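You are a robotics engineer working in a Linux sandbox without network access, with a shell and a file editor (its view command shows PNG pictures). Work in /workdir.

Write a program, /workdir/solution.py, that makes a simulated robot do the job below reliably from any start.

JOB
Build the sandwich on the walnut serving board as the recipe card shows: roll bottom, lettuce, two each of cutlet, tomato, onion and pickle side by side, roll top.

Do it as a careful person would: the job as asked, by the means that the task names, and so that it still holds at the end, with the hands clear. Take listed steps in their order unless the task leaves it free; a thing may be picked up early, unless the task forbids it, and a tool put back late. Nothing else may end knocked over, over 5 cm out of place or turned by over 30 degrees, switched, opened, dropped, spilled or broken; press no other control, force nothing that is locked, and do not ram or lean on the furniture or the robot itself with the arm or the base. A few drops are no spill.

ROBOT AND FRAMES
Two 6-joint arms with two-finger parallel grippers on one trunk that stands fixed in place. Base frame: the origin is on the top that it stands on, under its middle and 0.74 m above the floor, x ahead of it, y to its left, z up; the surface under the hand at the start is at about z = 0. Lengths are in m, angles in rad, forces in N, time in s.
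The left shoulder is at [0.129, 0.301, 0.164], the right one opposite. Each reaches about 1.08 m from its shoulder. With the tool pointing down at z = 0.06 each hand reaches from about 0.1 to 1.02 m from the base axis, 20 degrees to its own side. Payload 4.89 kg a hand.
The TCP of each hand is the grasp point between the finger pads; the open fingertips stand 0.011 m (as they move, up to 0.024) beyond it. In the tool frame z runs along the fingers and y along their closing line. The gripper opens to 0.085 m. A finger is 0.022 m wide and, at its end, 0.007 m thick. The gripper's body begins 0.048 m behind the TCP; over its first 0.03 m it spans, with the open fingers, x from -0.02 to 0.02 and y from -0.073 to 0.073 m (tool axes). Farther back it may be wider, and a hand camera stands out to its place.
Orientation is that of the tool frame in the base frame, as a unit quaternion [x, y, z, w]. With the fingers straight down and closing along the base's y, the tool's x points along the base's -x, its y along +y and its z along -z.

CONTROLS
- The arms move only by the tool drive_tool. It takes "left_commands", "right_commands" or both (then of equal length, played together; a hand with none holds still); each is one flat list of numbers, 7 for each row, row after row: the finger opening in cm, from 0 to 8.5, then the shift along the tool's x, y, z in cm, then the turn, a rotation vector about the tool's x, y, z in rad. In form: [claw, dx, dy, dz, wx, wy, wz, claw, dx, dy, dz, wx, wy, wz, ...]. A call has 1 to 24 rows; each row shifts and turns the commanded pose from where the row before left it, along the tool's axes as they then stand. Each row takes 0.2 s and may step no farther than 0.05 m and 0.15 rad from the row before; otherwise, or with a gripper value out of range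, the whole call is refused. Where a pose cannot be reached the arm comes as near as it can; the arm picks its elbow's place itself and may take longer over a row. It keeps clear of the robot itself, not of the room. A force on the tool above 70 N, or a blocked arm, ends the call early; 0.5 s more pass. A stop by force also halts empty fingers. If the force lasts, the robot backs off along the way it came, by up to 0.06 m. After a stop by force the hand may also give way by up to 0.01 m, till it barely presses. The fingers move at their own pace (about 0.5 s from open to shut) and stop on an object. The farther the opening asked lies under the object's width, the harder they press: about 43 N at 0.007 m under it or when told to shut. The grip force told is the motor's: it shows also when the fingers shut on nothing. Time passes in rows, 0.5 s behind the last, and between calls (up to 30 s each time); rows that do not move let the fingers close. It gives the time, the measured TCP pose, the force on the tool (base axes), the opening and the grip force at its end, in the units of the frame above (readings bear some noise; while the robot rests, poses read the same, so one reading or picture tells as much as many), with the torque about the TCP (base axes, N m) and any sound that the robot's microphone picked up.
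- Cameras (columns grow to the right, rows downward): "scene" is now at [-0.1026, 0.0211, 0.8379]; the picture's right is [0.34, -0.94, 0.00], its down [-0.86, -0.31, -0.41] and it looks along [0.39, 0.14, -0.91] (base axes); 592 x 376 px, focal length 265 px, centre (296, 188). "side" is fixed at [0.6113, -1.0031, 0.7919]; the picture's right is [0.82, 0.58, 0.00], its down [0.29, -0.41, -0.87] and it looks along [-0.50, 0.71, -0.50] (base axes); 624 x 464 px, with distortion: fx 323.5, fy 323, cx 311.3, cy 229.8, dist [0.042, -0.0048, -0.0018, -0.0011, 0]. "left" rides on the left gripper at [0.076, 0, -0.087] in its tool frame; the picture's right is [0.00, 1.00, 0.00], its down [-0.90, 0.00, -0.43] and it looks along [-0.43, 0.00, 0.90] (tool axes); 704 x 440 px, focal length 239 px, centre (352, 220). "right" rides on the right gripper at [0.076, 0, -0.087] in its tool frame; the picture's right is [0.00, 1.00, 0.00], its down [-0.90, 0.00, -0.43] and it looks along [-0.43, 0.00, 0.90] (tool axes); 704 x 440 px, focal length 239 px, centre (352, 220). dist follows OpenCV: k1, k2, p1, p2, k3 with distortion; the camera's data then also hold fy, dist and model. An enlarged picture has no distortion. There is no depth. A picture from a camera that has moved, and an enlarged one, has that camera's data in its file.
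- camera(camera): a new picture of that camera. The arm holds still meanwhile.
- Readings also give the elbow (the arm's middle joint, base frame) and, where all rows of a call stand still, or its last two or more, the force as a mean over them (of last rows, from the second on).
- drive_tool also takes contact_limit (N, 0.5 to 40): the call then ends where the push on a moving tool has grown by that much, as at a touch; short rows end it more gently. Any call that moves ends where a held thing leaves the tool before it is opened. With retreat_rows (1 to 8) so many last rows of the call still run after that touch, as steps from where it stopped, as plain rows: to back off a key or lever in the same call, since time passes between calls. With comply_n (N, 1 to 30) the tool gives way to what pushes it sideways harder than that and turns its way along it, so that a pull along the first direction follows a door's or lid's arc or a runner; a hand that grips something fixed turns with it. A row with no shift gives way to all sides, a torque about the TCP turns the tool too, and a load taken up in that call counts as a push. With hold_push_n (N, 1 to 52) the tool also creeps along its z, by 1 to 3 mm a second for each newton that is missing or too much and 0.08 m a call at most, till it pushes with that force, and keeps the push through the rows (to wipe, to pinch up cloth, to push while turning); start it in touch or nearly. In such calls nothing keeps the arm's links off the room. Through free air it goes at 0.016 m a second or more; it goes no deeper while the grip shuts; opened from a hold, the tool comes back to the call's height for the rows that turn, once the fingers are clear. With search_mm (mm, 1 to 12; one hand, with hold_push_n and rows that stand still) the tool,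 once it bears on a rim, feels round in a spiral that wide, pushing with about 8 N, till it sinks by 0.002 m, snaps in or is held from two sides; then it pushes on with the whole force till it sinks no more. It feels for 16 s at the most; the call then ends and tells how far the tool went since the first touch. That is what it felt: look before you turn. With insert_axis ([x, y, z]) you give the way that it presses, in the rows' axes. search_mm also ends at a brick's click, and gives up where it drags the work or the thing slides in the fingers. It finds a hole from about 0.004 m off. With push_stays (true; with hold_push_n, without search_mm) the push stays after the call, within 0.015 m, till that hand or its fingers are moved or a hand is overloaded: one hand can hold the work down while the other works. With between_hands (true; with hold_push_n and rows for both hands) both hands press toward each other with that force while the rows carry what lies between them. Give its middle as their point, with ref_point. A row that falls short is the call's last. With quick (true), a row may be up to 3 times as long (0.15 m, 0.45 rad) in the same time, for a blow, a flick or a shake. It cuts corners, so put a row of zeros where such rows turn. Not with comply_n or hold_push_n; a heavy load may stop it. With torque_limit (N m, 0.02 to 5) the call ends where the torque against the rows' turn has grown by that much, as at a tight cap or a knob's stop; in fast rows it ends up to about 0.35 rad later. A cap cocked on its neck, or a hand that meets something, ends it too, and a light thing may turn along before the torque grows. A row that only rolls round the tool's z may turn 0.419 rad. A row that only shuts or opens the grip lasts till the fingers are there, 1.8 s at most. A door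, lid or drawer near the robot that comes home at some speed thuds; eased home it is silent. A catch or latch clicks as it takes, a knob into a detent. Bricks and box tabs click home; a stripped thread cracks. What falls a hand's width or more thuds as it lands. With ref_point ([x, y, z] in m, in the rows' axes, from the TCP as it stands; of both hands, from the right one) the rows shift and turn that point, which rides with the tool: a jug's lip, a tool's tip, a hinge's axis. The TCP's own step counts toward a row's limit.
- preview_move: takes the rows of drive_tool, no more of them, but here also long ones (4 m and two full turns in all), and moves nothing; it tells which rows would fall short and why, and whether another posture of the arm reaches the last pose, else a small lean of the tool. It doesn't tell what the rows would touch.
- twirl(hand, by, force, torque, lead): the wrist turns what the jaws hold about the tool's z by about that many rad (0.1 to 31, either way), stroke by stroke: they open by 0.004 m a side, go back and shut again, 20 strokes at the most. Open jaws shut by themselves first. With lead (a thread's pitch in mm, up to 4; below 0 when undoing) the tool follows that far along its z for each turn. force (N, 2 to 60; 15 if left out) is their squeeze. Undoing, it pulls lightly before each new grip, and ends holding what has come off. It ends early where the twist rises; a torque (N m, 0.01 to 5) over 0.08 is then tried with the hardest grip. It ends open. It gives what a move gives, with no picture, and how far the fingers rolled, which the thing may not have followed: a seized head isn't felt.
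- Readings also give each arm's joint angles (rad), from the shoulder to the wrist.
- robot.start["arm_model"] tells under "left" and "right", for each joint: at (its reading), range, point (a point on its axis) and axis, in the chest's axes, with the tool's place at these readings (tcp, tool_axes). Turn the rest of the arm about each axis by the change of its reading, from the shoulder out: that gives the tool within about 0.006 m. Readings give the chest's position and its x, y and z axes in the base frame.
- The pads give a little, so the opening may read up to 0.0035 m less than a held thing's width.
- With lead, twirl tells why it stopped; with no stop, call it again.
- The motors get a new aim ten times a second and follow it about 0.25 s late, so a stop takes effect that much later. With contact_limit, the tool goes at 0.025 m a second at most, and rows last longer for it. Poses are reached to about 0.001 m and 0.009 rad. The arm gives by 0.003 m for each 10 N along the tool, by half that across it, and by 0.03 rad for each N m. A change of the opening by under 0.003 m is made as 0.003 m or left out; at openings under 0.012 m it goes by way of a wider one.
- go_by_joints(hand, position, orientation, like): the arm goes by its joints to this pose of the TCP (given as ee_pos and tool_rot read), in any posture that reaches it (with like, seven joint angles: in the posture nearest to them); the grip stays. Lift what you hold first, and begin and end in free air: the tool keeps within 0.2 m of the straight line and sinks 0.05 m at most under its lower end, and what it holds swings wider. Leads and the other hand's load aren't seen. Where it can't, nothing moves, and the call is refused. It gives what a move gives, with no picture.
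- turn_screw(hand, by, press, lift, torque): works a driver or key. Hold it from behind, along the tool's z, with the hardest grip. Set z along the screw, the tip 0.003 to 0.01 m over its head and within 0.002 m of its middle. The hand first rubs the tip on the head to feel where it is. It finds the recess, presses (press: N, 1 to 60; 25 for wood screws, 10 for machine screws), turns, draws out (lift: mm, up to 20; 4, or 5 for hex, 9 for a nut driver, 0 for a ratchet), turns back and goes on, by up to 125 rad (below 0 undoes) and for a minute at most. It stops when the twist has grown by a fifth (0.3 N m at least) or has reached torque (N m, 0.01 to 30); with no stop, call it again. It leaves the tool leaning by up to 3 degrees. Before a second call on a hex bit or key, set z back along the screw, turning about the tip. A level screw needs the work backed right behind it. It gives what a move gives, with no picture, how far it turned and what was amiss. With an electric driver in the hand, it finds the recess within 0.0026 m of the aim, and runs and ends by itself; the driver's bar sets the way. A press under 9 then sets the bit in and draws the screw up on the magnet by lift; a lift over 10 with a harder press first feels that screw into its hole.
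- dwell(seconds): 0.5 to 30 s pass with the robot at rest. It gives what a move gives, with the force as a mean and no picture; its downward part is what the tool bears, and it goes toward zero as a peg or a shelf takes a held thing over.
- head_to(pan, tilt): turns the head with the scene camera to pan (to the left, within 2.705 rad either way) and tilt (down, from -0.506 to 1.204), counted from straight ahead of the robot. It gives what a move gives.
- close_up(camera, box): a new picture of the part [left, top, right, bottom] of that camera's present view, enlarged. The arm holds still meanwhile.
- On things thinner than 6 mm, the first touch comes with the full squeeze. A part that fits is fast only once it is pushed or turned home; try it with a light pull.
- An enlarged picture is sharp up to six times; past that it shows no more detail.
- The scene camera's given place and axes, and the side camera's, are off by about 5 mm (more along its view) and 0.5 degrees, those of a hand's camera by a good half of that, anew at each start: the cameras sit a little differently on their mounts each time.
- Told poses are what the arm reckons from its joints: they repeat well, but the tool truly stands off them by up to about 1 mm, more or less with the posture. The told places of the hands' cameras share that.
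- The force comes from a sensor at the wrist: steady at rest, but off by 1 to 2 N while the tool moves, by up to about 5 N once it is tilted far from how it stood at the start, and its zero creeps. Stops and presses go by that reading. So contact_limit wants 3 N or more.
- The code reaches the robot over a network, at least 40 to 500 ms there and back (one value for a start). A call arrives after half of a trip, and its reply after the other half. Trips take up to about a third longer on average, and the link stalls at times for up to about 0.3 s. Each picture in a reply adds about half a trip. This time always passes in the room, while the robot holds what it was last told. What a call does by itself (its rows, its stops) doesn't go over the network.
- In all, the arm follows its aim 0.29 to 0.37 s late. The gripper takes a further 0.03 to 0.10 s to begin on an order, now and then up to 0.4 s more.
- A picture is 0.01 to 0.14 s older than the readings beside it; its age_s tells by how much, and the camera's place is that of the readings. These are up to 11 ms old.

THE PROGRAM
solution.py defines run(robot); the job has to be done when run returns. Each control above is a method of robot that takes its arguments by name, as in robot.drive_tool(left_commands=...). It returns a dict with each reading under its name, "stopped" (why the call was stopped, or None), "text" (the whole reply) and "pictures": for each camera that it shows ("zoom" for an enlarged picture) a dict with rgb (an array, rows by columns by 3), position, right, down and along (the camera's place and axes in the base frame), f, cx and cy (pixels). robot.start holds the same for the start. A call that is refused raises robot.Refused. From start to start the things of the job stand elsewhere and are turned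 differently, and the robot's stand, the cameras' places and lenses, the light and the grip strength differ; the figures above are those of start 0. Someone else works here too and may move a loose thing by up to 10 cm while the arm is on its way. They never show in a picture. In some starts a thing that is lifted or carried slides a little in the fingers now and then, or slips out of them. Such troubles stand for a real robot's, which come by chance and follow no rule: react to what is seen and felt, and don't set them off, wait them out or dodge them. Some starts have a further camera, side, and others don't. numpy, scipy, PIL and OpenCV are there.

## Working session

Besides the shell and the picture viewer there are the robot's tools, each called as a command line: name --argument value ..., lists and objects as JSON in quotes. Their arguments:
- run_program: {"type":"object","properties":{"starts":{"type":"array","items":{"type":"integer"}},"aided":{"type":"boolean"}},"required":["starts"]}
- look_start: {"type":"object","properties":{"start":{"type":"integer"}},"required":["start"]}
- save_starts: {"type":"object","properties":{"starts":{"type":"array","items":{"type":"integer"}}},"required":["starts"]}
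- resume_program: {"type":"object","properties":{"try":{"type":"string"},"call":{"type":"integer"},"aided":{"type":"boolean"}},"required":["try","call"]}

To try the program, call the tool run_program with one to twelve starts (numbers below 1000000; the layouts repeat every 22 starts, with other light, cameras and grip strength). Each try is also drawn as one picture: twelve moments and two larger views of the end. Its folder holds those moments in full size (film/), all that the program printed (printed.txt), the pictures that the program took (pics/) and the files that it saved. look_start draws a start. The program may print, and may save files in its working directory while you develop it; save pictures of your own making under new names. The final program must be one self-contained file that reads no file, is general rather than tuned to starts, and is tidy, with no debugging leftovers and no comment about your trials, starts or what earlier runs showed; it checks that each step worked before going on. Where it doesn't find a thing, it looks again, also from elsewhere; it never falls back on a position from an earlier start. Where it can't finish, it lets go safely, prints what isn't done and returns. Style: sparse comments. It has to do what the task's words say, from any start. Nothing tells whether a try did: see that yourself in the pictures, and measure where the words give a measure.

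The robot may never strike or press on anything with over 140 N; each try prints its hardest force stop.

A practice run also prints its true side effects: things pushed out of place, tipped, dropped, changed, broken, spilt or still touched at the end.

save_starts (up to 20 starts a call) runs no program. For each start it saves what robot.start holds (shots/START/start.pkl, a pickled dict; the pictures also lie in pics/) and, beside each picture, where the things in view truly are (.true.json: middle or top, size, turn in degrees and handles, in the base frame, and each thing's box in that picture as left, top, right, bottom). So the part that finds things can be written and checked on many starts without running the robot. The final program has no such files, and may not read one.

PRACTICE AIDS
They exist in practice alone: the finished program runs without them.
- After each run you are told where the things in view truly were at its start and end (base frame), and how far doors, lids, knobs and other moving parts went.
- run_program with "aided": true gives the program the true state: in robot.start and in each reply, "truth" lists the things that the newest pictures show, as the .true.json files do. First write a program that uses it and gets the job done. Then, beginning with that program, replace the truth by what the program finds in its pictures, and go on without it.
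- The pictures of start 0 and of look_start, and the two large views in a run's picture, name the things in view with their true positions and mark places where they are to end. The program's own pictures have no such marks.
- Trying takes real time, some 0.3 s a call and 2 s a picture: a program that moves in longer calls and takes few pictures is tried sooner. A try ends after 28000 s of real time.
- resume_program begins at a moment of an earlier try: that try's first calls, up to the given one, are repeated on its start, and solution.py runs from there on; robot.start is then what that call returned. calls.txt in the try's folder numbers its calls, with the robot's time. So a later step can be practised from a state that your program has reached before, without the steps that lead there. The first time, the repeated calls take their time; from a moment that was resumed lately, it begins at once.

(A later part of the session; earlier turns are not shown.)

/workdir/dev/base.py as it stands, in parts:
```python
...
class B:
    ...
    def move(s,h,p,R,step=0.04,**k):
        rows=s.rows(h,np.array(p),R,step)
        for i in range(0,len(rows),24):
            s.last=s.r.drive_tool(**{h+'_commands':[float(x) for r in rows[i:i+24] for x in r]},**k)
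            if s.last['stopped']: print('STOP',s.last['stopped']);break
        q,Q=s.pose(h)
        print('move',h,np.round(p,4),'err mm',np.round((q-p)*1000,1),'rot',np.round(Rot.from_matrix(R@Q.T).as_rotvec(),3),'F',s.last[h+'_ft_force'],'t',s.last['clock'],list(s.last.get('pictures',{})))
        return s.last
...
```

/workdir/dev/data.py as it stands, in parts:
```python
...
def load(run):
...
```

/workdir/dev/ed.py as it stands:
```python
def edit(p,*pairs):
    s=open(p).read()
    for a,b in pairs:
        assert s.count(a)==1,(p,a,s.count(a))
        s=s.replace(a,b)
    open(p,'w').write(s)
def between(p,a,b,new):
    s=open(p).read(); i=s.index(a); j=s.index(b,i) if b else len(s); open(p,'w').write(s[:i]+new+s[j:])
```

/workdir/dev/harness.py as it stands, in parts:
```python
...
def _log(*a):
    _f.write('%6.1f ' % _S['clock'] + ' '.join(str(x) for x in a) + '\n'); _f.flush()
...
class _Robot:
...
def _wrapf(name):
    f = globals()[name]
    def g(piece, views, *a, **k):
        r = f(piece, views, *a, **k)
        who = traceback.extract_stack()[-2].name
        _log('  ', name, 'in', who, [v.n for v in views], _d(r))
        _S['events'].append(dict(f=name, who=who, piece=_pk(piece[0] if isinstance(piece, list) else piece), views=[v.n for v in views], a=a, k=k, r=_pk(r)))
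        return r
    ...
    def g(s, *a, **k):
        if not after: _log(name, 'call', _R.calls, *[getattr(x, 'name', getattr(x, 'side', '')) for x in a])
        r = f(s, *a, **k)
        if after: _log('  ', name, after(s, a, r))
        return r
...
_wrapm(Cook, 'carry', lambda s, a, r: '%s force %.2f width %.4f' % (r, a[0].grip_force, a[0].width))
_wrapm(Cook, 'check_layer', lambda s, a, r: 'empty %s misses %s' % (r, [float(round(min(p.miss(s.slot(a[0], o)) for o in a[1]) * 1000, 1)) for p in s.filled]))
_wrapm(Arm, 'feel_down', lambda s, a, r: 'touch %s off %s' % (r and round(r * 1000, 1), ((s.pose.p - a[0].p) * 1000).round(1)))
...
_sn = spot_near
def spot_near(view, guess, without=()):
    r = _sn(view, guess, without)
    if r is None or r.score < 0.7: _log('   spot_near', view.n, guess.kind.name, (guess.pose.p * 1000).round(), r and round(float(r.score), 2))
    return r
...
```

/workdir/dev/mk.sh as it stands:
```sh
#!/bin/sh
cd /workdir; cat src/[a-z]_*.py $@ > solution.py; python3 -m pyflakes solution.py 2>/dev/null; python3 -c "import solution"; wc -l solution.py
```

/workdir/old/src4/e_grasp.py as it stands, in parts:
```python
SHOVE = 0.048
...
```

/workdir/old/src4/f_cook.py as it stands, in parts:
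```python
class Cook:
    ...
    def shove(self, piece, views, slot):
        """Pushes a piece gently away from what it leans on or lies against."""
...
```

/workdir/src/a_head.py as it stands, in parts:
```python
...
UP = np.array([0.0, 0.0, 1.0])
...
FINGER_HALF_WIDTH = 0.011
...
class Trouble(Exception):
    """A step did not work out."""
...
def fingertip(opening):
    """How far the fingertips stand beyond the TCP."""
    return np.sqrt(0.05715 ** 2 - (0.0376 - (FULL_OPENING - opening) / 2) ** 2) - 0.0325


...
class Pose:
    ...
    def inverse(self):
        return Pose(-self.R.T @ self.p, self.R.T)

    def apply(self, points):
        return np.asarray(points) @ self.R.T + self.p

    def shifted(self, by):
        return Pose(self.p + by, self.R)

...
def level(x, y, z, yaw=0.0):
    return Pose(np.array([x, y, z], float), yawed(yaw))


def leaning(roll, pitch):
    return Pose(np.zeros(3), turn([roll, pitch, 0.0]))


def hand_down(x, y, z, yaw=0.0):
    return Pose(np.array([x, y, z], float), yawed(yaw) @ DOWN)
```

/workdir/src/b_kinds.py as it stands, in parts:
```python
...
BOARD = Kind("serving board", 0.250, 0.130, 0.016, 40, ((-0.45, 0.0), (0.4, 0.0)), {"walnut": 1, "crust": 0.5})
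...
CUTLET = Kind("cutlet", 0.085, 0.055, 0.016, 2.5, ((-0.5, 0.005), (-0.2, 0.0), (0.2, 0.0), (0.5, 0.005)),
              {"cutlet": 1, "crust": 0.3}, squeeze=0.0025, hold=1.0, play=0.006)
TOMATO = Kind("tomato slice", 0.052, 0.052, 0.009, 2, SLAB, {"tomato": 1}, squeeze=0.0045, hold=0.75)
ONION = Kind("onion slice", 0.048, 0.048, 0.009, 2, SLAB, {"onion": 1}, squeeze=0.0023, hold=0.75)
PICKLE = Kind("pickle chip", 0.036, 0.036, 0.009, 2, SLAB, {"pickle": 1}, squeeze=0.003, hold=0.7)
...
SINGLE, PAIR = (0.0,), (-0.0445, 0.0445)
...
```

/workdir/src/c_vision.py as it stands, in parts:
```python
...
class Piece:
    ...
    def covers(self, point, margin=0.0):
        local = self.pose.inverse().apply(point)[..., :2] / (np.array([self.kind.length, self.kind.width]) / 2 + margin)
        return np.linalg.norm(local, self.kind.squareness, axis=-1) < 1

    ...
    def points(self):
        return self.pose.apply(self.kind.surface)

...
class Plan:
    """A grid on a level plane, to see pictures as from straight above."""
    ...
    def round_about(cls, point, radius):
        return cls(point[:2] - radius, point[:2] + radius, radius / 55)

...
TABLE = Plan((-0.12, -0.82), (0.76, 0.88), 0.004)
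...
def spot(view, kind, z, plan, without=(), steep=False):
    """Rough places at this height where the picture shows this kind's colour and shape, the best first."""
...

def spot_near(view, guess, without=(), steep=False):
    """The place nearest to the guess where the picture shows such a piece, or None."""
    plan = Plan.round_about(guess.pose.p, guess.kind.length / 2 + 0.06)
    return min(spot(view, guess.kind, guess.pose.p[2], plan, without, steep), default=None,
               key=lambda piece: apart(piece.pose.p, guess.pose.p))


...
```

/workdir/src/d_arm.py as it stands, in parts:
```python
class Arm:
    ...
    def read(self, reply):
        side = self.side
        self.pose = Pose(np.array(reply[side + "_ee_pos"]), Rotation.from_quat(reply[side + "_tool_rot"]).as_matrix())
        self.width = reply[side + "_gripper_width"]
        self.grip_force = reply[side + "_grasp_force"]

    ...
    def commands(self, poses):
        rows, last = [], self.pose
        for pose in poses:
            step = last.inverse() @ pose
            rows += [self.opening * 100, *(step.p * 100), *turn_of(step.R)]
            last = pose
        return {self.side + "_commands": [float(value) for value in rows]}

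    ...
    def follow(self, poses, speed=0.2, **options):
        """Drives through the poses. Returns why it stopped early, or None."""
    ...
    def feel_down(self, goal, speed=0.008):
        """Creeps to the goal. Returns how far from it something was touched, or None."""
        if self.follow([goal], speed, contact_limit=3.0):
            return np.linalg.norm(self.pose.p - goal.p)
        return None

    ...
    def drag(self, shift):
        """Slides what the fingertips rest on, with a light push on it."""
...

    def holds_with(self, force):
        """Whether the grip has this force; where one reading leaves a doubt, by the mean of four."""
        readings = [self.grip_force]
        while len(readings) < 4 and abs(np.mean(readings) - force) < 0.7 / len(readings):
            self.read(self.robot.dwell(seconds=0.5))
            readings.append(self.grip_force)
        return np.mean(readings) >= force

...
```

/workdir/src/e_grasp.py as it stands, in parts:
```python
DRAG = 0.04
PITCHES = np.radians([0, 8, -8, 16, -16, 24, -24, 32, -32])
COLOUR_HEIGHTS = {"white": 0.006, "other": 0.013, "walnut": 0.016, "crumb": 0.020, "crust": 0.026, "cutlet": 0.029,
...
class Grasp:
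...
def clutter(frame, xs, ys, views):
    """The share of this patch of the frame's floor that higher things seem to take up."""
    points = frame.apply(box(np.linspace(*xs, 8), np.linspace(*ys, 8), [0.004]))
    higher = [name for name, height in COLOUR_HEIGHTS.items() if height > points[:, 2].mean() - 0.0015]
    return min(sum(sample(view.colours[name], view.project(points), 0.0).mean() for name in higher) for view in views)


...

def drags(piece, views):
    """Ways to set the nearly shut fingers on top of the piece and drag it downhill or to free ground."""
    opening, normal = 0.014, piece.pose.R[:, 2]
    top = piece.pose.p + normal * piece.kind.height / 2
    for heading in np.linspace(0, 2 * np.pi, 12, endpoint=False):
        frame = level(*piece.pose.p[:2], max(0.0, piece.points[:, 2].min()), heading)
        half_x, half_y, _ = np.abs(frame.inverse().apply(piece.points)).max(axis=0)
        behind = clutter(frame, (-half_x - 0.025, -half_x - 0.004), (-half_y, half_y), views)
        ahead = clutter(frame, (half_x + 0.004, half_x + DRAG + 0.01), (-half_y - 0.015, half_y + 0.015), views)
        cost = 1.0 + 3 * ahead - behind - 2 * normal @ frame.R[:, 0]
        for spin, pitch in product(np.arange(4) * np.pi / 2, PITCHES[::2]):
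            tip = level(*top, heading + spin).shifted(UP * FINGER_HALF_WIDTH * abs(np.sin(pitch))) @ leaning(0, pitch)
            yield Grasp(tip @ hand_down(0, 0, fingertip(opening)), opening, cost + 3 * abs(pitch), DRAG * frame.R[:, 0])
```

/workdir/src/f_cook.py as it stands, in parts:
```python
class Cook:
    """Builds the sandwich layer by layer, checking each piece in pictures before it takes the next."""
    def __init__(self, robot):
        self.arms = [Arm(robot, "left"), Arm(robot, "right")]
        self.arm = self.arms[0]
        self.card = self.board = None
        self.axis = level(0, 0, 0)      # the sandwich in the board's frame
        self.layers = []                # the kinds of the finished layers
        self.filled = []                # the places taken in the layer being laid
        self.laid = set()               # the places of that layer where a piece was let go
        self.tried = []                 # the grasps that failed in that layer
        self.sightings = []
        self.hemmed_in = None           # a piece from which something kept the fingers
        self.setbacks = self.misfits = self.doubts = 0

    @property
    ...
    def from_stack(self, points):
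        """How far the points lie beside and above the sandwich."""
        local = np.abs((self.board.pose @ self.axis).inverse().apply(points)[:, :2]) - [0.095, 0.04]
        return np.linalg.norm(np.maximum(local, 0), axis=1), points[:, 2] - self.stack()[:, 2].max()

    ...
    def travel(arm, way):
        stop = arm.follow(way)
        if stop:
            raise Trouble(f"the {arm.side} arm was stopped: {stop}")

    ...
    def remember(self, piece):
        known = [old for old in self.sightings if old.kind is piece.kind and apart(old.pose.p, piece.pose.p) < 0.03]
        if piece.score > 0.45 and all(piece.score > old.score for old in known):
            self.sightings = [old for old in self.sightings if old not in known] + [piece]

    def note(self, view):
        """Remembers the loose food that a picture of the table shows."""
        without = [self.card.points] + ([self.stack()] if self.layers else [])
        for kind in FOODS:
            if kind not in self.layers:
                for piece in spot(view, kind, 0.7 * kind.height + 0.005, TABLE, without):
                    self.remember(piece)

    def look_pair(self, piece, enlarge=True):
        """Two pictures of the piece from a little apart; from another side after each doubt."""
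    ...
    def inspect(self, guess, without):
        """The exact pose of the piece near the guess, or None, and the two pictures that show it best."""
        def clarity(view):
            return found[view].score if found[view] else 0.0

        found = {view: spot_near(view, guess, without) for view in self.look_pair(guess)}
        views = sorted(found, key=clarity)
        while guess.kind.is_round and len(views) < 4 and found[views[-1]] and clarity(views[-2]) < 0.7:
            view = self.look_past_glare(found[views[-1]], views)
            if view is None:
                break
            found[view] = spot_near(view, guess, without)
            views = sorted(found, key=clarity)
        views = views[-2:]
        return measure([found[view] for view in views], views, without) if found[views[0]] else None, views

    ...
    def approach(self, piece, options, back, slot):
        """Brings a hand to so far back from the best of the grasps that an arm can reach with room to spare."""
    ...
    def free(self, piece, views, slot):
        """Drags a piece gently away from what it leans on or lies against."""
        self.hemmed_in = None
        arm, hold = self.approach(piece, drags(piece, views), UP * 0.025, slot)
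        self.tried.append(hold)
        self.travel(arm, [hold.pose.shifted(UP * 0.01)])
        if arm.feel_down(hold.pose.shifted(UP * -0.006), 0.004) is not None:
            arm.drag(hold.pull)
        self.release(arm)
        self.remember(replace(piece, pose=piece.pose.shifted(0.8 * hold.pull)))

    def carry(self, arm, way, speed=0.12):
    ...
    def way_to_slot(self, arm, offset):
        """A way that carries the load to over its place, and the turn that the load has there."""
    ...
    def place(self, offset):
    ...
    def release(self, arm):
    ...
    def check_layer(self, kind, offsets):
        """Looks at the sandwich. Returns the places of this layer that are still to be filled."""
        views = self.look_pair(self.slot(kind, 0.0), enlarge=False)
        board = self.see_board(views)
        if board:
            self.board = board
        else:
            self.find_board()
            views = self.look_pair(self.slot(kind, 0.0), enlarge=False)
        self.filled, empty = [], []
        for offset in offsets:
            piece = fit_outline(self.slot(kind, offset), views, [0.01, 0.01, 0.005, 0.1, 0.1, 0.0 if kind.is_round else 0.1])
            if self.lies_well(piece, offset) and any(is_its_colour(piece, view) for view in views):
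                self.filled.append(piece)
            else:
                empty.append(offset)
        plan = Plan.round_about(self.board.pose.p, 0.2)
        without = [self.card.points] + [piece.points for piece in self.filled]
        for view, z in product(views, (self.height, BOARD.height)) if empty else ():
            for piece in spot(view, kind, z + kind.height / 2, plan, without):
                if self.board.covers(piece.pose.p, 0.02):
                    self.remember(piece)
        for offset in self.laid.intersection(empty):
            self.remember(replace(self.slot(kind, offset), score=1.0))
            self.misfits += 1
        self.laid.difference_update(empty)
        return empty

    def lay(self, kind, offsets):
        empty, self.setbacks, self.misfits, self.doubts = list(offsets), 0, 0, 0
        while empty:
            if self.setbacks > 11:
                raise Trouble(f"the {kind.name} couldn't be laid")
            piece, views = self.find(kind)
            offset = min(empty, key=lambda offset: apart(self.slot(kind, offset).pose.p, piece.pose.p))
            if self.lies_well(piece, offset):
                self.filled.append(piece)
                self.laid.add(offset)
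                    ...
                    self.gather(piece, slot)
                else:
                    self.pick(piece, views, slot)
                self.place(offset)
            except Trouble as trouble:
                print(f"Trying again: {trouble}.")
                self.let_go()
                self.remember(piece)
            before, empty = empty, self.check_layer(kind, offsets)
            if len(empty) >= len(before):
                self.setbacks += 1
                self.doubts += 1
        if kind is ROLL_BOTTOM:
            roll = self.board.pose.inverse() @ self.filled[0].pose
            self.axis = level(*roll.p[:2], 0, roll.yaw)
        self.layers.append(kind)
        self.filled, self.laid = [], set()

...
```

View /workdir/dev/m1.png

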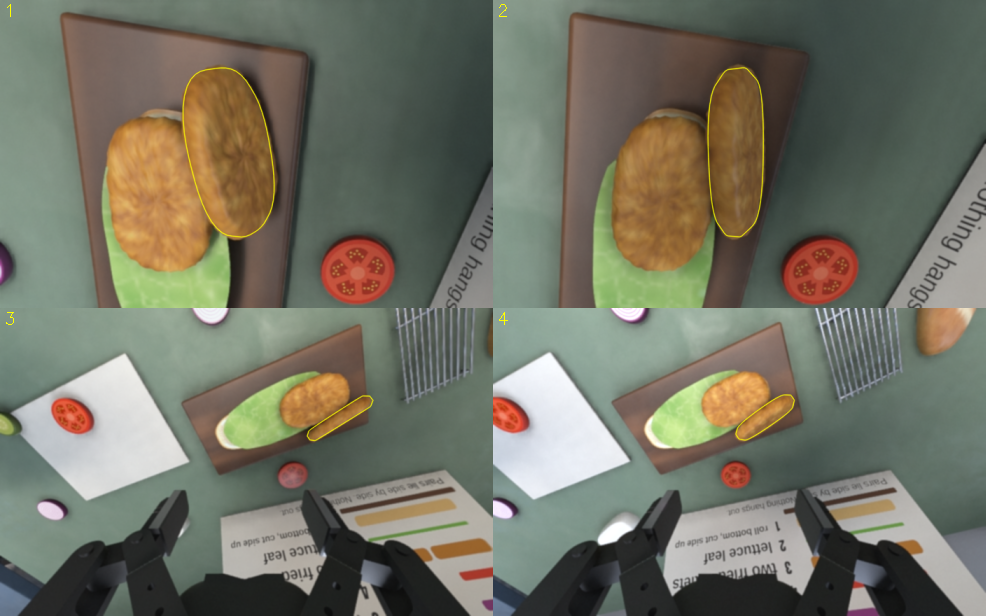

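```bash
cd /workdir; mkdir -p old/src5; cp src/*.py old/src5/; cat > /tmp/e1.py <<'EOF'
exec(open('dev/ed.py').read())
edit('src/e_grasp.py',
("DRAG = 0.04\n", "DRAG, SHOVE = 0.04, 0.055\n"),
('''def drags(piece, views):
    """Ways to set the nearly shut fingers on top of the piece and drag it downhill or to free ground."""
    opening, normal = 0.014, piece.pose.R[:, 2]
    top = piece.pose.p + normal * piece.kind.height / 2
    for heading in np.linspace(0, 2 * np.pi, 12, endpoint=False):
        frame = level(*piece.pose.p[:2], max(0.0, piece.points[:, 2].min()), heading)
        half_x, half_y, _ = np.abs(frame.inverse().apply(piece.points)).max(axis=0)
        behind = clutter(frame, (-half_x - 0.025, -half_x - 0.004), (-half_y, half_y), views)
        ahead = clutter(frame, (half_x + 0.004, half_x + DRAG + 0.01), (-half_y - 0.015, half_y + 0.015), views)
        cost = 1.0 + 3 * ahead - behind - 2 * normal @ frame.R[:, 0]
        for spin, pitch in product(np.arange(4) * np.pi / 2, PITCHES[::2]):
            tip = level(*top, heading + spin).shifted(UP * FINGER_HALF_WIDTH * abs(np.sin(pitch))) @ leaning(0, pitch)
            yield Grasp(tip @ hand_down(0, 0, fingertip(opening)), opening, cost + 3 * abs(pitch), DRAG * frame.R[:, 0])
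''',
'''def ways_out(piece, views):
    """Frames on the piece's floor whose x points where it might be slid, each with how ill that way suits."""
    normal = piece.pose.R[:, 2]
    for swing in np.linspace(0, 2 * np.pi, 12, endpoint=False):
        frame = level(*piece.pose.p[:2], max(0.0, piece.points[:, 2].min()), np.arctan2(normal[1], normal[0]) + swing)
        half_x, half_y, _ = np.abs(frame.inverse().apply(piece.points)).max(axis=0)
        behind = clutter(frame, (-half_x - 0.025, -half_x - 0.004), (-half_y, half_y), views)
        ahead = clutter(frame, (half_x + 0.004, half_x + 0.05), (-half_y - 0.015, half_y + 0.015), views)
        yield frame, 1.0 + 3 * ahead - behind + min(6 * piece.pose.tilt, 1.5) * (1 - np.cos(swing))


def pokes(tip, spins, cost, pull):
    """Ways to bring the nearly shut fingers' tips to a place."""
    opening = 0.014
    for spin, pitch in product(spins, PITCHES[:7]):
        pose = tip @ level(0, 0, FINGER_HALF_WIDTH * abs(np.sin(pitch)), spin) @ leaning(0, pitch)
        yield Grasp(pose @ hand_down(0, 0, fingertip(opening)), opening, cost + 3 * abs(pitch), pull * tip.R[:, 0])


def drags(piece, views):
    """Ways to set the fingertips on top of the piece and drag it to free ground."""
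    top = piece.pose.p + piece.pose.R[:, 2] * piece.kind.height / 2
    for frame, cost in ways_out(piece, views):
        yield from pokes(Pose(top, frame.R), np.arange(4) * np.pi / 2, cost, DRAG)


def shoves(piece, views):
    """Ways to set the fingertips behind a leaning piece's edge and push it off what it leans on."""
    for frame, cost in ways_out(piece, views):
        x, y, z = frame.inverse().apply(piece.points).T
        rear = x[np.abs(y) < 0.018].min()
        low = z[(np.abs(y) < 0.018) & (x < rear + 0.004)].min()
        yield from pokes(frame @ level(rear - FINGER_HALF_WIDTH - 0.006, 0, max(low, 0.003)), (0, np.pi), cost, SHOVE)
'''))
edit('src/f_cook.py',
('''        self.hemmed_in = None           # a piece from which something kept the fingers
''','''        self.hemmed_in = None           # a piece from which something kept the fingers
        self.fallen = None              # the kind of which a piece may have fallen and stand on edge
'''),
("for piece in spot(view, kind, 0.7 * kind.height + 0.005, TABLE, without):", "for piece in spot(view, kind, 0.7 * kind.height + 0.005, TABLE, without, kind is self.fallen):"),
('''        found = {view: spot_near(view, guess, without) for view in self.look_pair(guess)}
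''','''        steep = guess.kind is self.fallen
        found = {view: spot_near(view, guess, without, steep) for view in self.look_pair(guess)}
'''),
("found[view] = spot_near(view, guess, without)\n", "found[view] = spot_near(view, guess, without, steep)\n"),
("views, without) if found[views[0]] else None, views", "views, without, steep) if found[views[0]] else None, views"),
('''        """Drags a piece gently away from what it leans on or lies against."""
        self.hemmed_in = None
        arm, hold = self.approach(piece, drags(piece, views), UP * 0.025, slot)
        self.tried.append(hold)
        self.travel(arm, [hold.pose.shifted(UP * 0.01)])
        if arm.feel_down(hold.pose.shifted(UP * -0.006), 0.004) is not None:
            arm.drag(hold.pull)
        self.release(arm)
        self.remember(replace(piece, pose=piece.pose.shifted(0.8 * hold.pull)))
''','''        """Slides a piece gently away from what it leans on or lies against."""
        self.hemmed_in, leans = None, piece.pose.tilt > 0.2
        arm, poke = self.approach(piece, (shoves if leans else drags)(piece, views), UP * 0.04, slot)
        self.tried.append(poke)
        self.travel(arm, [poke.pose.shifted(UP * (0.025 if leans else 0.01))])
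        touched = arm.feel_down(poke.pose.shifted(UP * (0.0 if leans else -0.006)), 0.004) is not None
        if leans:
            arm.shove(poke.pull, 0.002 * touched)
        elif touched:
            arm.drag(poke.pull)
        self.release(arm)
        self.remember(replace(piece, pose=piece.pose.shifted(0.7 * poke.pull)))
'''),
('''        """Looks at the sandwich. Returns the places of this layer that are still to be filled."""
''','''        """Looks at the sandwich. Returns the places of this layer that are still to be filled, and the pictures."""
'''),
('''        plan = Plan.round_about(self.board.pose.p, 0.2)
        without = [self.card.points] + [piece.points for piece in self.filled]
        for view, z in product(views, (self.height, BOARD.height)) if empty else ():
            for piece in spot(view, kind, z + kind.height / 2, plan, without):
                if self.board.covers(piece.pose.p, 0.02):
                    self.remember(piece)
''',''),
('''        self.laid.difference_update(empty)
        return empty
''','''        self.laid.difference_update(empty)
        return empty, views

    def note_strays(self, kind, views):
        """Remembers the pieces that lie on the board or the sandwich, but not in their places."""
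        plan = Plan.round_about(self.board.pose.p, 0.2)
        without = [self.card.points] + [piece.points for piece in self.filled]
        for view, z in product(views, (self.height, BOARD.height)):
            for piece in spot(view, kind, z + kind.height / 2, plan, without, kind is self.fallen):
                if self.board.covers(piece.pose.p, 0.02):
                    self.remember(piece)
'''),
('''            before, empty = empty, self.check_layer(kind, offsets)
            if len(empty) >= len(before):
                self.setbacks += 1
                self.doubts += 1
''','''            to_do = len(empty)
            empty, views = self.check_layer(kind, offsets)
            if len(empty) >= to_do:
                self.setbacks += 1
                self.doubts += 1
                self.fallen = kind if offsets is PAIR else None
            if empty:
                self.note_strays(kind, views)
'''))
edit('src/d_arm.py',
('''    def holds_with(self, force):''','''    def shove(self, shift, rise):
        """Pushes what stands before the fingers, unless that is hard to move."""
        start = self.pose.shifted(UP * rise)
        self.follow([start], 0.02)
        self.follow([start.shifted(shift)], 0.02, contact_limit=4.0)
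        self.follow([self.pose.shifted(-0.08 * shift)], 0.05)

    def holds_with(self, force):'''))
edit('dev/harness.py',
("def spot_near(view, guess, without=()):\n    r = _sn(view, guess, without)","def spot_near(view, guess, without=(), steep=False):\n    r = _sn(view, guess, without, steep)"),
("'empty %s misses %s' % (r, ","'empty %s misses %s' % (r[0], "),
("    def g(piece, views, *a, **k):\n        r = f(piece, views, *a, **k)\n        who = traceback.extract_stack()[-2].name\n","    def g(piece, views, *a, **k):\n        r = f(piece, views, *a, **k)\n        who = traceback.extract_stack()[-2].name\n        if who == 'fit_leaning': return r\n"))
EOF
python3 /tmp/e1.py; dev/mk.sh dev/harness.py; rm -f log.txt; cat dev/slips.py; grep -n "PRINT\|call" runs/025_start20/log.txt | sed -n 1,60p | cut -c1-120
```

```text
1453 solution.py
import sys,glob,re,pickle,numpy as np
rows=[]
for d in sorted(sum([glob.glob('runs/'+a+'_*') for a in sys.argv[1:]],[])):
    try: L=open(d+'/log.txt').read().split('\n')
    except: continue
    ev=[e for e in pickle.load(open(d+'/log.pkl','rb'))['events'] if e['who'] in('pick','seize')]
    k=-1; cur=None; n=0
    for l in L:
        if 'fit_outline in pick' in l or 'fit_outline in seize' in l:
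            k+=1; e=ev[k]; R=e['piece'][2]; n+=1
            cur=dict(run=d[5:],n=n,kind=e['piece'][0],side=np.degrees(np.arcsin(abs(R[2,1]))),along=np.degrees(np.arcsin(abs(R[2,0]))),z=e['piece'][1][2],f=[],out='ok',stop='',tool=tool,t=l.split()[0]); rows.append(cur); phase='lift'
        elif 'approach' in l: tool=re.search(r'tool tilt (\d+)',l).group(1)
        elif cur and 'set_opening' in l and phase=='lift' and cur['out']=='ok': cur['f'].append(l.split('->')[1].split('fz')[0].replace('force','').strip())
        elif cur and ' place call' in l: phase='carry'
        elif cur and 'left the tool' in l: cur['stop']+=phase+' '+re.search(r'row \d+',l).group(0)+'; '
        elif cur and 'Trying again' in l and cur['out']=='ok': cur['out']=l.split('again: ')[1][:40]
        elif ' find call' in l: cur=None
for r in rows:
    if 'slipped' in r['out'] or 'hold' in r['out'] or r['stop'] or (r['kind'] in('cutlet','roll top','roll bottom') and r['side']>4):
        print('%-13s #%2d t%6s %-12s side %4.1f along %4.1f z %.3f tool %2s %s | %s %s'%(r['run'],r['n'],r['t'],r['kind'],r['side'],r['along'],r['z'],r['tool'],r['f'],r['stop'],'' if r['out']=='ok' else 'SLIP' if 'slip' in r['out'] else r['out']))
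import collections
for k in set(r['kind'] for r in rows):
    f=np.array([float(r['f'][-1].split()[-1]) for r in rows if r['kind']==k and r['f']]); print(k,len(f),np.percentile(f,[0,10,50,90,100]).round(1))
4:  41.9 find call 19 roll bottom
8:  51.0 pick call 26   
14:  68.1 place call 33 
21:  84.7 check_layer call 40 roll bottom 
25:  90.0 find call 45 lettuce leaf
29: 106.3 pick call 55   
35: 126.7 place call 62 
41: 142.1 check_layer call 69 lettuce leaf 
45: 150.3 find call 74 cutlet
49: 165.8 free call 83   
51: 175.7   STOP call 87 stopped in row 9 (left hand): the force on the tool changed by as much as was asked; the comman
55: 183.1 find call 90 cutlet
59: 188.9 free call 97   
61: 199.6   STOP call 101 stopped in row 9 (left hand): the force on the tool changed by as much as was asked; the comma
65: 207.1 find call 104 cutlet
69: 213.5 free call 111   
71: 225.9   STOP call 115 stopped in row 9 (left hand): the force on the tool changed by as much as was asked; the comma
75: 233.4 find call 118 cutlet
80: 241.7 pick call 125   
83: 253.9   STOP call 130 stopped in row 14 (left hand): the force on the tool changed by as much as was asked; the comm
85: 253.9 PRINT Trying again: a finger met something beside the cutlet.
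86: 253.9 let_go call 130
88: 257.1 check_layer call 132 cutlet 
93: 262.7 find call 137 cutlet
97: 269.6 free call 144   
99: 284.1   STOP call 148 stopped in row 18 (left hand): the force on the tool changed by as much as was asked; the comm
103: 291.9 find call 151 cutlet
107: 300.9 pick call 158   
113: 315.8 place call 165 
120: 328.8 check_layer call 172 cutlet 
125: 334.9 find call 177 cutlet
129: 341.9 pick call 184   
135: 356.8 place call 191 
136: 361.0   STOP call 193 stopped in row 15 (left hand): the held thing left the tool; the commanded pose is now the me
137: 361.0 PRINT Trying again: the cutlet slipped from the fingers.
138: 361.0 let_go call 194
140: 365.0 check_layer call 196 cutlet 
145: 370.8 find call 201 cutlet
151: 463.2 PRINT Stopped: no loose cutlet was found.
152: 463.2 stand_back call 253
153: 467.2 PRINT Not done: cutlet, tomato slice, onion slice, pickle chip, roll top.
154: 467.2 real 473 cpu 39 calls 255
```

```bash
cd /workdir; cat > dev/drop.py <<'EOF'

# deliberate drops to exercise the recovery
import random
_rng = None
_DROP = dict(p=0.5, near=0.7)
_carry0 = Cook.bring
def _bring(s, arm, offset):
    global _rng
    if _rng is None: _rng = random.Random(repr(_R.start['left_ee_pos']) + repr(_R.start['pictures']['left']['f']) + repr(_R.start['pictures']['left']['position']))
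    k = arm.load.kind
    if k in (CUTLET, TOMATO, ONION, PICKLE) and s.setbacks < 1 and _rng.random() < _DROP['p']:
        way, spin = s.way_to_slot(arm, offset)
        rows = arm.rows(way, 0.12)
        n = min(len(rows), _rng.randint(3, 22))
        if _rng.random() < _DROP['near']:
            d = s.from_stack(np.array([r.p for r in rows]))[0]; lim = _rng.uniform(0.0, 0.06)
            n = min(len(rows), int(np.argmax(d <= lim)) + 3)
        while n > 24:
            arm.read(arm.robot.drive_tool(**arm.commands(rows[:12]))); rows = rows[12:]; n -= 12
        cmd = arm.commands(rows[:n])[arm.side + '_commands']
        for i in range(max(0, n - 3), n): cmd[7 * i] = (k.width + 0.006) * 100
        arm.read(arm.robot.drive_tool(**{arm.side + '_commands': cmd}))
        _log('DROP', k.name, 'row', n, 'of', len(rows), 'at', arm.pose.p.round(3), 'call', _R.calls)
        arm.load = None
        raise Trouble('TEST drop of the ' + k.name)
    return _carry0(s, arm, offset)
Cook.bring = _bring
EOF
dev/mk.sh dev/harness.py dev/drop.py; rm -f log.txt
```

```text
1480 solution.py
```

run_program --starts '[20,15,0,1,2,3,4,5]' --aided true

```text
start 20: the program ran to its end; ended at 860 s after 539 calls; force stops 0; side effects: none; picture: runs/030_start20/film.png
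truly, at the start (base frame, m): roll bottom middle [0.479, 0.448, 0.01], turned 172.0 degrees; lettuce leaf middle [0.501, -0.287, 0.019], its own corners [[0.454, -0.242, 0.017], [0.495, -0.35, 0.018], [0.546, -0.331, 0.018], [0.507, -0.222, 0.017]], 100% lying open; fried cutlet middle [0.206, 0.145, 0.017], turned -102.0 degrees; fried cutlet middle [0.409, 0.182, 0.02], turned -80.0 degrees; tomato slice middle [0.245, -0.283, 0.011], turned 57.0 degrees; tomato slice middle [0.465, -0.005, 0.005], turned 175.0 degrees; red onion slice middle [0.198, -0.035, 0.005], turned -173.0 degrees; red onion slice middle [0.368, -0.465, 0.005], turned 64.0 degrees; pickle chip middle [0.089, -0.233, 0.005], turned -47.0 degrees; pickle chip middle [0.216, -0.386, 0.011], turned 135.0 degrees; roll top middle [0.302, 0.315, 0.013], turned -4.0 degrees; walnut serving board middle [0.35, 0.0, 0.008], turned -90.0 degrees; recipe card middle [0.627, 0.031, 0.133], turned -96.0 degrees; white prep mat middle [0.29, -0.275, 0.003], turned -90.0 degrees; small draining rack middle [0.301, 0.207, 0.007], turned -83.0 degrees
truly, at the end (base frame, m): roll bottom middle [0.349, -0.003, 0.026], turned 90.0 degrees; lettuce leaf middle [0.347, -0.004, 0.037], its own corners [[0.317, 0.054, 0.038], [0.322, -0.062, 0.037], [0.376, -0.06, 0.038], [0.373, 0.056, 0.037]], 100% lying open; fried cutlet middle [0.347, 0.043, 0.045], turned -179.0 degrees; fried cutlet middle [0.347, -0.047, 0.045], turned 3.0 degrees; tomato slice middle [0.347, 0.042, 0.058], turned 131.0 degrees; tomato slice middle [0.346, -0.046, 0.058], turned 131.0 degrees; red onion slice middle [0.347, 0.043, 0.067], turned -128.0 degrees; red onion slice middle [0.346, -0.049, 0.067], turned -154.0 degrees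; pickle chip middle [0.348, 0.044, 0.076], turned 160.0 degrees; roll top middle [0.347, -0.004, 0.091]; walnut serving board middle [0.35, 0.0, 0.008], turned -90.0 degrees
204 Trying again: a finger met something beside the cutlet.
319 Trying again: the cutlet slipped from the fingers.
442 Trying again: TEST drop of the tomato slice.
543 Trying again: the onion slice slipped from the fingers.
727 Trying again: TEST drop of the pickle chip.
860 The sandwich is built.

start 15: the program ran to its end; ended at 783 s after 470 calls; force stops 0; side effects: none; picture: runs/030_start15/film.png
truly, at the start (base frame, m): roll bottom middle [0.415, 0.493, 0.01], turned 164.0 degrees; lettuce leaf middle [0.481, -0.178, 0.019], its own corners [[0.447, -0.121, 0.017], [0.458, -0.237, 0.018], [0.513, -0.232, 0.018], [0.504, -0.117, 0.017]], 100% lying open; fried cutlet middle [0.255, 0.232, 0.021], turned 82.0 degrees; fried cutlet middle [0.485, 0.178, 0.008], turned 179.0 degrees; tomato slice middle [0.248, -0.153, 0.011], turned -90.0 degrees; tomato slice middle [0.336, 0.113, 0.005], turned -77.0 degrees; red onion slice middle [0.148, 0.036, 0.005], turned 23.0 degrees; red onion slice middle [0.338, -0.175, 0.011], turned -173.0 degrees; pickle chip middle [0.121, -0.277, 0.005], turned 179.0 degrees; pickle chip middle [0.52, -0.347, 0.005], turned 147.0 degrees; roll top middle [0.26, 0.387, 0.013], turned 1.0 degrees; walnut serving board middle [0.356, -0.019, 0.008], turned 6.0 degrees; upturned relish dish middle [0.481, -0.178, 0.01], turned -85.0 degrees; recipe card middle [0.644, 0.092, 0.133], turned -85.0 degrees; small draining rack middle [0.285, 0.263, 0.007], turned -97.0 degrees; white prep mat middle [0.29, -0.225, 0.003], turned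 -90.0 degrees
truly, at the end (base frame, m): roll bottom middle [0.359, -0.018, 0.026], turned -173.0 degrees; lettuce leaf middle [0.359, -0.018, 0.037], its own corners [[0.306, -0.057, 0.038], [0.42, -0.035, 0.037], [0.41, 0.019, 0.038], [0.296, -0.001, 0.037]], 100% lying open; fried cutlet middle [0.314, -0.023, 0.045], turned 97.0 degrees; fried cutlet middle [0.402, -0.013, 0.045], turned 98.0 degrees; tomato slice middle [0.4, -0.015, 0.058], turned -172.0 degrees; tomato slice middle [0.313, -0.024, 0.058], turned -47.0 degrees; red onion slice middle [0.313, -0.024, 0.067], turned -8.0 degrees; red onion slice middle [0.402, -0.013, 0.067], turned -166.0 degrees; pickle chip middle [0.403, -0.014, 0.076], turned 176.0 degrees; roll top middle [0.356, -0.02, 0.091]; walnut serving board middle [0.356, -0.019, 0.008], turned 6.0 degrees
57 Trying again: the roll bottom is no longer where it was.
237 Trying again: TEST drop of the cutlet.
277 Trying again: the cutlet slipped from the fingers.
414 Trying again: TEST drop of the tomato slice.
499 Trying again: TEST drop of the onion slice.
782 The sandwich is built.

start 0: the program ran to its end; ended at 897 s after 552 calls; force stops 0; side effects: none; picture: runs/030_start0/film.png
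truly, at the start (base frame, m): roll bottom middle [0.234, 0.619, 0.01], turned 155.0 degrees; lettuce leaf middle [0.49, -0.094, 0.019], its own corners [[0.472, -0.031, 0.017], [0.453, -0.145, 0.018], [0.507, -0.154, 0.018], [0.528, -0.041, 0.017]], 100% lying open; fried cutlet middle [0.281, 0.338, 0.021], turned 57.0 degrees; fried cutlet middle [0.426, 0.305, 0.02], turned -169.0 degrees; tomato slice middle [0.461, 0.036, 0.005], turned -88.0 degrees; tomato slice middle [0.201, 0.169, 0.005], turned -114.0 degrees; red onion slice middle [0.135, 0.019, 0.005], turned 156.0 degrees; red onion slice middle [0.284, -0.033, 0.011], turned 64.0 degrees; pickle chip middle [0.118, -0.171, 0.005], turned -162.0 degrees; pickle chip middle [0.451, -0.323, 0.005], turned -21.0 degrees; roll top middle [0.315, 0.486, 0.013], turned 5.0 degrees; walnut serving board middle [0.338, 0.142, 0.008], turned -88.0 degrees; recipe card middle [0.646, 0.134, 0.133], turned -89.0 degrees; white prep mat middle [0.3, -0.122, 0.003], turned -88.0 degrees; small draining rack middle [0.349, 0.347, 0.007], turned -88.0 degrees
truly, at the end (base frame, m): roll bottom middle [0.339, 0.143, 0.026], turned 91.0 degrees; lettuce leaf middle [0.338, 0.144, 0.037], its own corners [[0.306, 0.201, 0.038], [0.316, 0.085, 0.037], [0.37, 0.089, 0.038], [0.362, 0.205, 0.037]], 100% lying open; fried cutlet middle [0.337, 0.19, 0.045], turned 2.0 degrees; fried cutlet middle [0.339, 0.1, 0.045], turned -176.0 degrees; tomato slice middle [0.34, 0.101, 0.058], turned -156.0 degrees; tomato slice middle [0.336, 0.19, 0.058], turned -157.0 degrees; red onion slice middle [0.34, 0.1, 0.067], turned 135.0 degrees; red onion slice middle [0.337, 0.19, 0.067], turned 97.0 degrees; pickle chip middle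 [0.339, 0.1, 0.076], turned -115.0 degrees; pickle chip middle [0.337, 0.189, 0.076], turned 65.0 degrees; roll top middle [0.338, 0.144, 0.091]; walnut serving board middle [0.338, 0.142, 0.008], turned -88.0 degrees; pepperoni pizza slice middle [0.11, -0.965, 0.01], turned -4.0 degrees; basil pizza slice middle [0.26, -0.965, 0.01], turned 4.0 degrees
174 Trying again: TEST drop of the cutlet.
299 Trying again: TEST drop of the tomato slice.
492 Trying again: TEST drop of the onion slice.
557 Trying again: the fingers didn't get hold of the onion slice.
606 Trying again: the onion slice slipped from the fingers.
754 Trying again: TEST drop of the pickle chip.
897 The sandwich is built.

start 1: the program ran to its end; ended at 716 s after 486 calls; force stops 0; side effects: none; picture: runs/030_start1/film.png
truly, at the start (base frame, m): roll bottom middle [0.251, 0.513, 0.01], turned 2.0 degrees; lettuce leaf middle [0.487, -0.191, 0.019], its own corners [[0.481, -0.126, 0.017], [0.442, -0.235, 0.018], [0.493, -0.254, 0.018], [0.534, -0.145, 0.017]], 100% lying open; fried cutlet middle [0.212, 0.226, 0.021], turned -111.0 degrees; fried cutlet middle [0.478, 0.216, 0.008], turned 8.0 degrees; tomato slice middle [0.278, -0.277, 0.011], turned 179.0 degrees; tomato slice middle [0.195, 0.111, 0.005], turned 64.0 degrees; red onion slice middle [0.235, -0.385, 0.005], turned -167.0 degrees; red onion slice middle [0.492, 0.046, 0.005], turned -46.0 degrees; pickle chip middle [0.213, -0.008, 0.005], turned 140.0 degrees; pickle chip middle [0.341, -0.252, 0.011], turned -177.0 degrees; roll top middle [0.319, 0.385, 0.013], turned 4.0 degrees; walnut serving board middle [0.339, 0.043, 0.008], turned -94.0 degrees; upturned relish dish middle [0.487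, -0.191, 0.01], turned -110.0 degrees; recipe card middle [0.65, 0.067, 0.133], turned -89.0 degrees; small draining rack middle [0.301, 0.264, 0.007], turned -88.0 degrees; white prep mat middle [0.29, -0.225, 0.003], turned -90.0 degrees
truly, at the end (base frame, m): roll bottom middle [0.339, 0.045, 0.026], turned -95.0 degrees; lettuce leaf middle [0.338, 0.047, 0.037], its own corners [[0.312, 0.108, 0.038], [0.308, -0.009, 0.037], [0.362, -0.011, 0.038], [0.369, 0.105, 0.037]], 100% lying open; fried cutlet middle [0.341, 0.092, 0.045], turned 176.0 degrees; fried cutlet middle [0.334, 0.001, 0.045], turned -4.0 degrees; tomato slice middle [0.334, 0.003, 0.058], turned -51.0 degrees; tomato slice middle [0.34, 0.091, 0.058], turned 14.0 degrees; red onion slice middle [0.334, 0.003, 0.067], turned -54.0 degrees; red onion slice middle [0.34, 0.091, 0.067], turned -5.0 degrees; pickle chip middle [0.334, 0.002, 0.076], turned -106.0 degrees; pickle chip middle [0.341, 0.092, 0.076], turned -92.0 degrees; roll top middle [0.337, 0.047, 0.091]; walnut serving board middle [0.339, 0.043, 0.008], turned -94.0 degrees
294 Trying again: TEST drop of the tomato slice.
341 Trying again: the tomato slice slipped from the fingers.
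428 Trying again: TEST drop of the onion slice.
550 Trying again: TEST drop of the pickle chip.
716 The sandwich is built.

start 2: the program ran to its end; ended at 601 s after 458 calls; force stops 0; side effects: none; picture: runs/030_start2/film.png
truly, at the start (base frame, m): roll bottom middle [0.238, 0.543, 0.01], turned 16.0 degrees; lettuce leaf middle [0.461, -0.117, 0.019], its own corners [[0.42, -0.066, 0.017], [0.447, -0.179, 0.018], [0.501, -0.166, 0.018], [0.475, -0.053, 0.017]], 100% lying open; fried cutlet middle [0.166, 0.268, 0.015], turned 61.0 degrees; fried cutlet middle [0.341, 0.328, 0.021], turned -107.0 degrees; tomato slice middle [0.419, 0.03, 0.005], turned -109.0 degrees; tomato slice middle [0.126, 0.013, 0.005], turned 89.0 degrees; red onion slice middle [0.443, -0.308, 0.005], turned -176.0 degrees; red onion slice middle [0.315, -0.077, 0.011], turned 101.0 degrees; pickle chip middle [0.319, -0.365, 0.005], turned 53.0 degrees; pickle chip middle [0.064, -0.211, 0.005], turned 74.0 degrees; roll top middle [0.307, 0.422, 0.013], turned -4.0 degrees; walnut serving board middle [0.3, 0.1, 0.008], turned -90.0 degrees; recipe card middle [0.61, 0.187, 0.133], turned -88.0 degrees; white prep mat middle [0.24, -0.175, 0.003], turned -90.0 degrees
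truly, at the end (base frame, m): roll bottom middle [0.298, 0.104, 0.026], turned -91.0 degrees; lettuce leaf middle [0.296, 0.102, 0.037], its own corners [[0.266, 0.16, 0.038], [0.27, 0.044, 0.037], [0.325, 0.046, 0.038], [0.322, 0.162, 0.037]], 100% lying open; fried cutlet middle [0.298, 0.148, 0.045], turned -1.0 degrees; fried cutlet middle [0.297, 0.059, 0.045], turned -180.0 degrees; tomato slice middle [0.297, 0.06, 0.058], turned 175.0 degrees; roll top middle [0.298, 0.106, 0.091]; walnut serving board middle [0.3, 0.1, 0.008], turned -90.0 degrees; basil pizza slice middle [0.21, -1.015, 0.01], turned 4.0 degrees; pepperoni pizza slice middle [0.06, -1.015, 0.01], turned -4.0 degrees
218 Trying again: TEST drop of the tomato slice.
331 Trying again: TEST drop of the onion slice.
454 Trying again: TEST drop of the pickle chip.
601 The sandwich is built.

start 3: the program ran to its end; ended at 450 s after 304 calls; force stops 0; side effects: none; picture: runs/030_start3/film.png
truly, at the start (base frame, m): roll bottom middle [0.432, 0.463, 0.01], turned 178.0 degrees; lettuce leaf middle [0.513, -0.223, 0.019], its own corners [[0.464, -0.18, 0.017], [0.51, -0.286, 0.018], [0.56, -0.265, 0.018], [0.516, -0.158, 0.017]], 100% lying open; fried cutlet middle [0.21, 0.204, 0.02], turned -48.0 degrees; fried cutlet middle [0.436, 0.17, 0.008], turned -44.0 degrees; tomato slice middle [0.337, -0.407, 0.005], turned 53.0 degrees; tomato slice middle [0.253, -0.138, 0.011], turned 175.0 degrees; red onion slice middle [0.18, 0.029, 0.005], turned -83.0 degrees; red onion slice middle [0.19, -0.422, 0.005], turned -143.0 degrees; pickle chip middle [0.148, -0.213, 0.005], turned -178.0 degrees; pickle chip middle [0.176, -0.062, 0.005], turned 94.0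 degrees; roll top middle [0.22, 0.353, 0.013], turned 7.0 degrees; walnut serving board middle [0.344, 0.04, 0.008], turned -84.0 degrees; recipe card middle [0.644, 0.122, 0.133], turned -95.0 degrees; small draining rack middle [0.311, 0.242, 0.007], turned -84.0 degrees; white prep mat middle [0.29, -0.221, 0.003], turned -91.0 degrees
truly, at the end (base frame, m): roll bottom middle [0.346, 0.039, 0.026], turned 96.0 degrees; lettuce leaf middle [0.344, 0.038, 0.037], its own corners [[0.308, 0.093, 0.038], [0.324, -0.022, 0.037], [0.379, -0.015, 0.038], [0.365, 0.1, 0.037]], 100% lying open; fried cutlet middle [0.248, 0.056, 0.008], turned -173.0 degrees; fried cutlet middle [0.339, 0.085, 0.045], turned 10.0 degrees; tomato slice middle [0.337, -0.407, 0.005], turned 53.0 degrees; tomato slice middle [0.253, -0.138, 0.011], turned 175.0 degrees; red onion slice middle [0.18, 0.029, 0.005], turned -83.0 degrees; red onion slice middle [0.19, -0.422, 0.005], turned -143.0 degrees; pickle chip middle [0.148, -0.213, 0.005], turned -178.0 degrees; pickle chip middle [0.176, -0.062, 0.005], turned 94.0 degrees; roll top middle [0.22, 0.353, 0.013], turned 7.0 degrees; walnut serving board middle [0.344, 0.04, 0.008], turned -84.0 degrees
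222 Trying again: TEST drop of the cutlet.
304 Trying again: neither arm reaches the cutlet.
321 Trying again: neither arm reaches the cutlet.
339 Trying again: neither arm reaches the cutlet.
354 Trying again: neither arm reaches the cutlet.
368 Trying again: neither arm reaches the cutlet.
384 Trying again: neither arm reaches the cutlet.
401 Trying again: neither arm reaches the cutlet.
419 Trying again: neither arm reaches the cutlet.
434 Trying again: neither arm reaches the cutlet.
443 Stopped: the cutlet couldn't be laid.
450 Not done: cutlet, tomato slice, onion slice, pickle chip, roll top.

start 4: the program ran to its end; ended at 757 s after 843 calls; force stops 0; side effects: none; picture: runs/030_start4/film.png
truly, at the start (base frame, m): roll bottom middle [0.41, 0.413, 0.01], turned 156.0 degrees; lettuce leaf middle [0.442, -0.26, 0.019], its own corners [[0.416, -0.2, 0.017], [0.413, -0.316, 0.018], [0.467, -0.318, 0.018], [0.472, -0.202, 0.017]], 100% lying open; fried cutlet middle [0.122, 0.145, 0.015], turned 88.0 degrees; fried cutlet middle [0.355, 0.142, 0.02], turned 92.0 degrees; tomato slice middle [0.245, -0.374, 0.011], turned -83.0 degrees; tomato slice middle [0.31, -0.302, 0.011], turned 88.0 degrees; red onion slice middle [0.266, -0.544, 0.005], turned -103.0 degrees; red onion slice middle [0.179, -0.119, 0.005], turned 180.0 degrees; pickle chip middle [0.176, -0.362, 0.011], turned -124.0 degrees; pickle chip middle [0.369, -0.402, 0.005], turned 125.0 degrees; roll top middle [0.336, 0.286, 0.013], turned 175.0 degrees; walnut serving board middle [0.375, -0.031, 0.008], turned -93.0 degrees; recipe card middle [0.647, 0.015, 0.133], turned -91.0 degrees; small draining rack middle [0.249, 0.158, 0.007], turned -93.0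 degrees
truly, at the end (base frame, m): roll bottom middle [0.374, -0.032, 0.026], turned 87.0 degrees; lettuce leaf middle [0.373, -0.03, 0.037], its own corners [[0.345, 0.029, 0.038], [0.346, -0.087, 0.037], [0.401, -0.087, 0.038], [0.402, 0.029, 0.037]], 100% lying open; fried cutlet middle [0.375, 0.013, 0.045], turned -3.0 degrees; fried cutlet middle [0.371, -0.076, 0.045], turned -2.0 degrees; tomato slice middle [0.376, 0.014, 0.058], turned -18.0 degrees; tomato slice middle [0.372, -0.075, 0.058], turned -137.0 degrees; red onion slice middle [0.376, 0.013, 0.067], turned -49.0 degrees; red onion slice middle [0.372, -0.077, 0.067], turned -137.0 degrees; pickle chip middle [0.376, 0.014, 0.076], turned -59.0 degrees; pickle chip middle [0.372, -0.08, 0.076], turned -148.0 degrees; roll top middle [0.374, -0.03, 0.091]; walnut serving board middle [0.375, -0.031, 0.008], turned -93.0 degrees; fork cup middle [0.17, 1.025, 0.043], turned -90.0 degrees
164 Trying again: TEST drop of the cutlet.
273 Trying again: TEST drop of the tomato slice.
427 Trying again: TEST drop of the onion slice.
612 Trying again: neither arm reaches the pickle chip.
757 The sandwich is built.

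start 5: the program ran to its end; ended at 815 s after 657 calls; force stops 0; side effects: none; picture: runs/030_start5/film.png
truly, at the start (base frame, m): roll bottom middle [0.228, 0.632, 0.01], turned -125.0 degrees; lettuce leaf middle [0.523, -0.107, 0.019], its own corners [[0.512, -0.043, 0.017], [0.482, -0.155, 0.018], [0.535, -0.169, 0.018], [0.566, -0.058, 0.017]], 100% lying open; fried cutlet middle [0.203, 0.328, 0.015], turned -65.0 degrees; fried cutlet middle [0.38, 0.338, 0.021], turned -8.0 degrees; tomato slice middle [0.149, -0.188, 0.005], turned -154.0 degrees; tomato slice middle [0.118, -0.053, 0.005], turned 3.0 degrees; red onion slice middle [0.333, -0.186, 0.011], turned -16.0 degrees; red onion slice middle [0.468, 0.122, 0.005], turned -106.0 degrees; pickle chip middle [0.345, -0.03, 0.011], turned -104.0 degrees; pickle chip middle [0.245, 0.152, 0.005], turned -5.0 degrees; roll top middle [0.381, 0.461, 0.013], turned -2.0 degrees; walnut serving board middle [0.35, 0.15, 0.008], turned -90.0 degrees; recipe card middle [0.634, 0.204, 0.133], turned -92.0 degrees; white prep mat middle [0.305, -0.138, 0.003], turned -95.0 degrees; small draining rack middle [0.332, 0.359, 0.007], turned -94.0 degrees
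truly, at the end (base frame, m): roll bottom middle [0.351, 0.153, 0.026], turned -90.0 degrees; lettuce leaf middle [0.352, 0.155, 0.037], its own corners [[0.321, 0.212, 0.038], [0.327, 0.096, 0.037], [0.381, 0.099, 0.038], [0.378, 0.215, 0.037]], 100% lying open; fried cutlet middle [0.353, 0.201, 0.045], turned 179.0 degrees; fried cutlet middle [0.352, 0.11, 0.045], turned 1.0 degrees; roll top middle [0.351, 0.155, 0.091]; walnut serving board middle [0.35, 0.15, 0.008], turned -90.0 degrees; pepperoni pizza slice middle [0.11, -0.965, 0.01], turned -4.0 degrees; basil pizza slice middle [0.26, -0.965, 0.01], turned 4.0 degrees
50 Trying again: the roll bottom is no longer where it was.
202 Trying again: the right arm was stopped: the arm fell short.
402 Trying again: TEST drop of the tomato slice.
548 Trying again: TEST drop of the onion slice.
720 Trying again: TEST drop of the pickle chip.
815 The sandwich is built.
```

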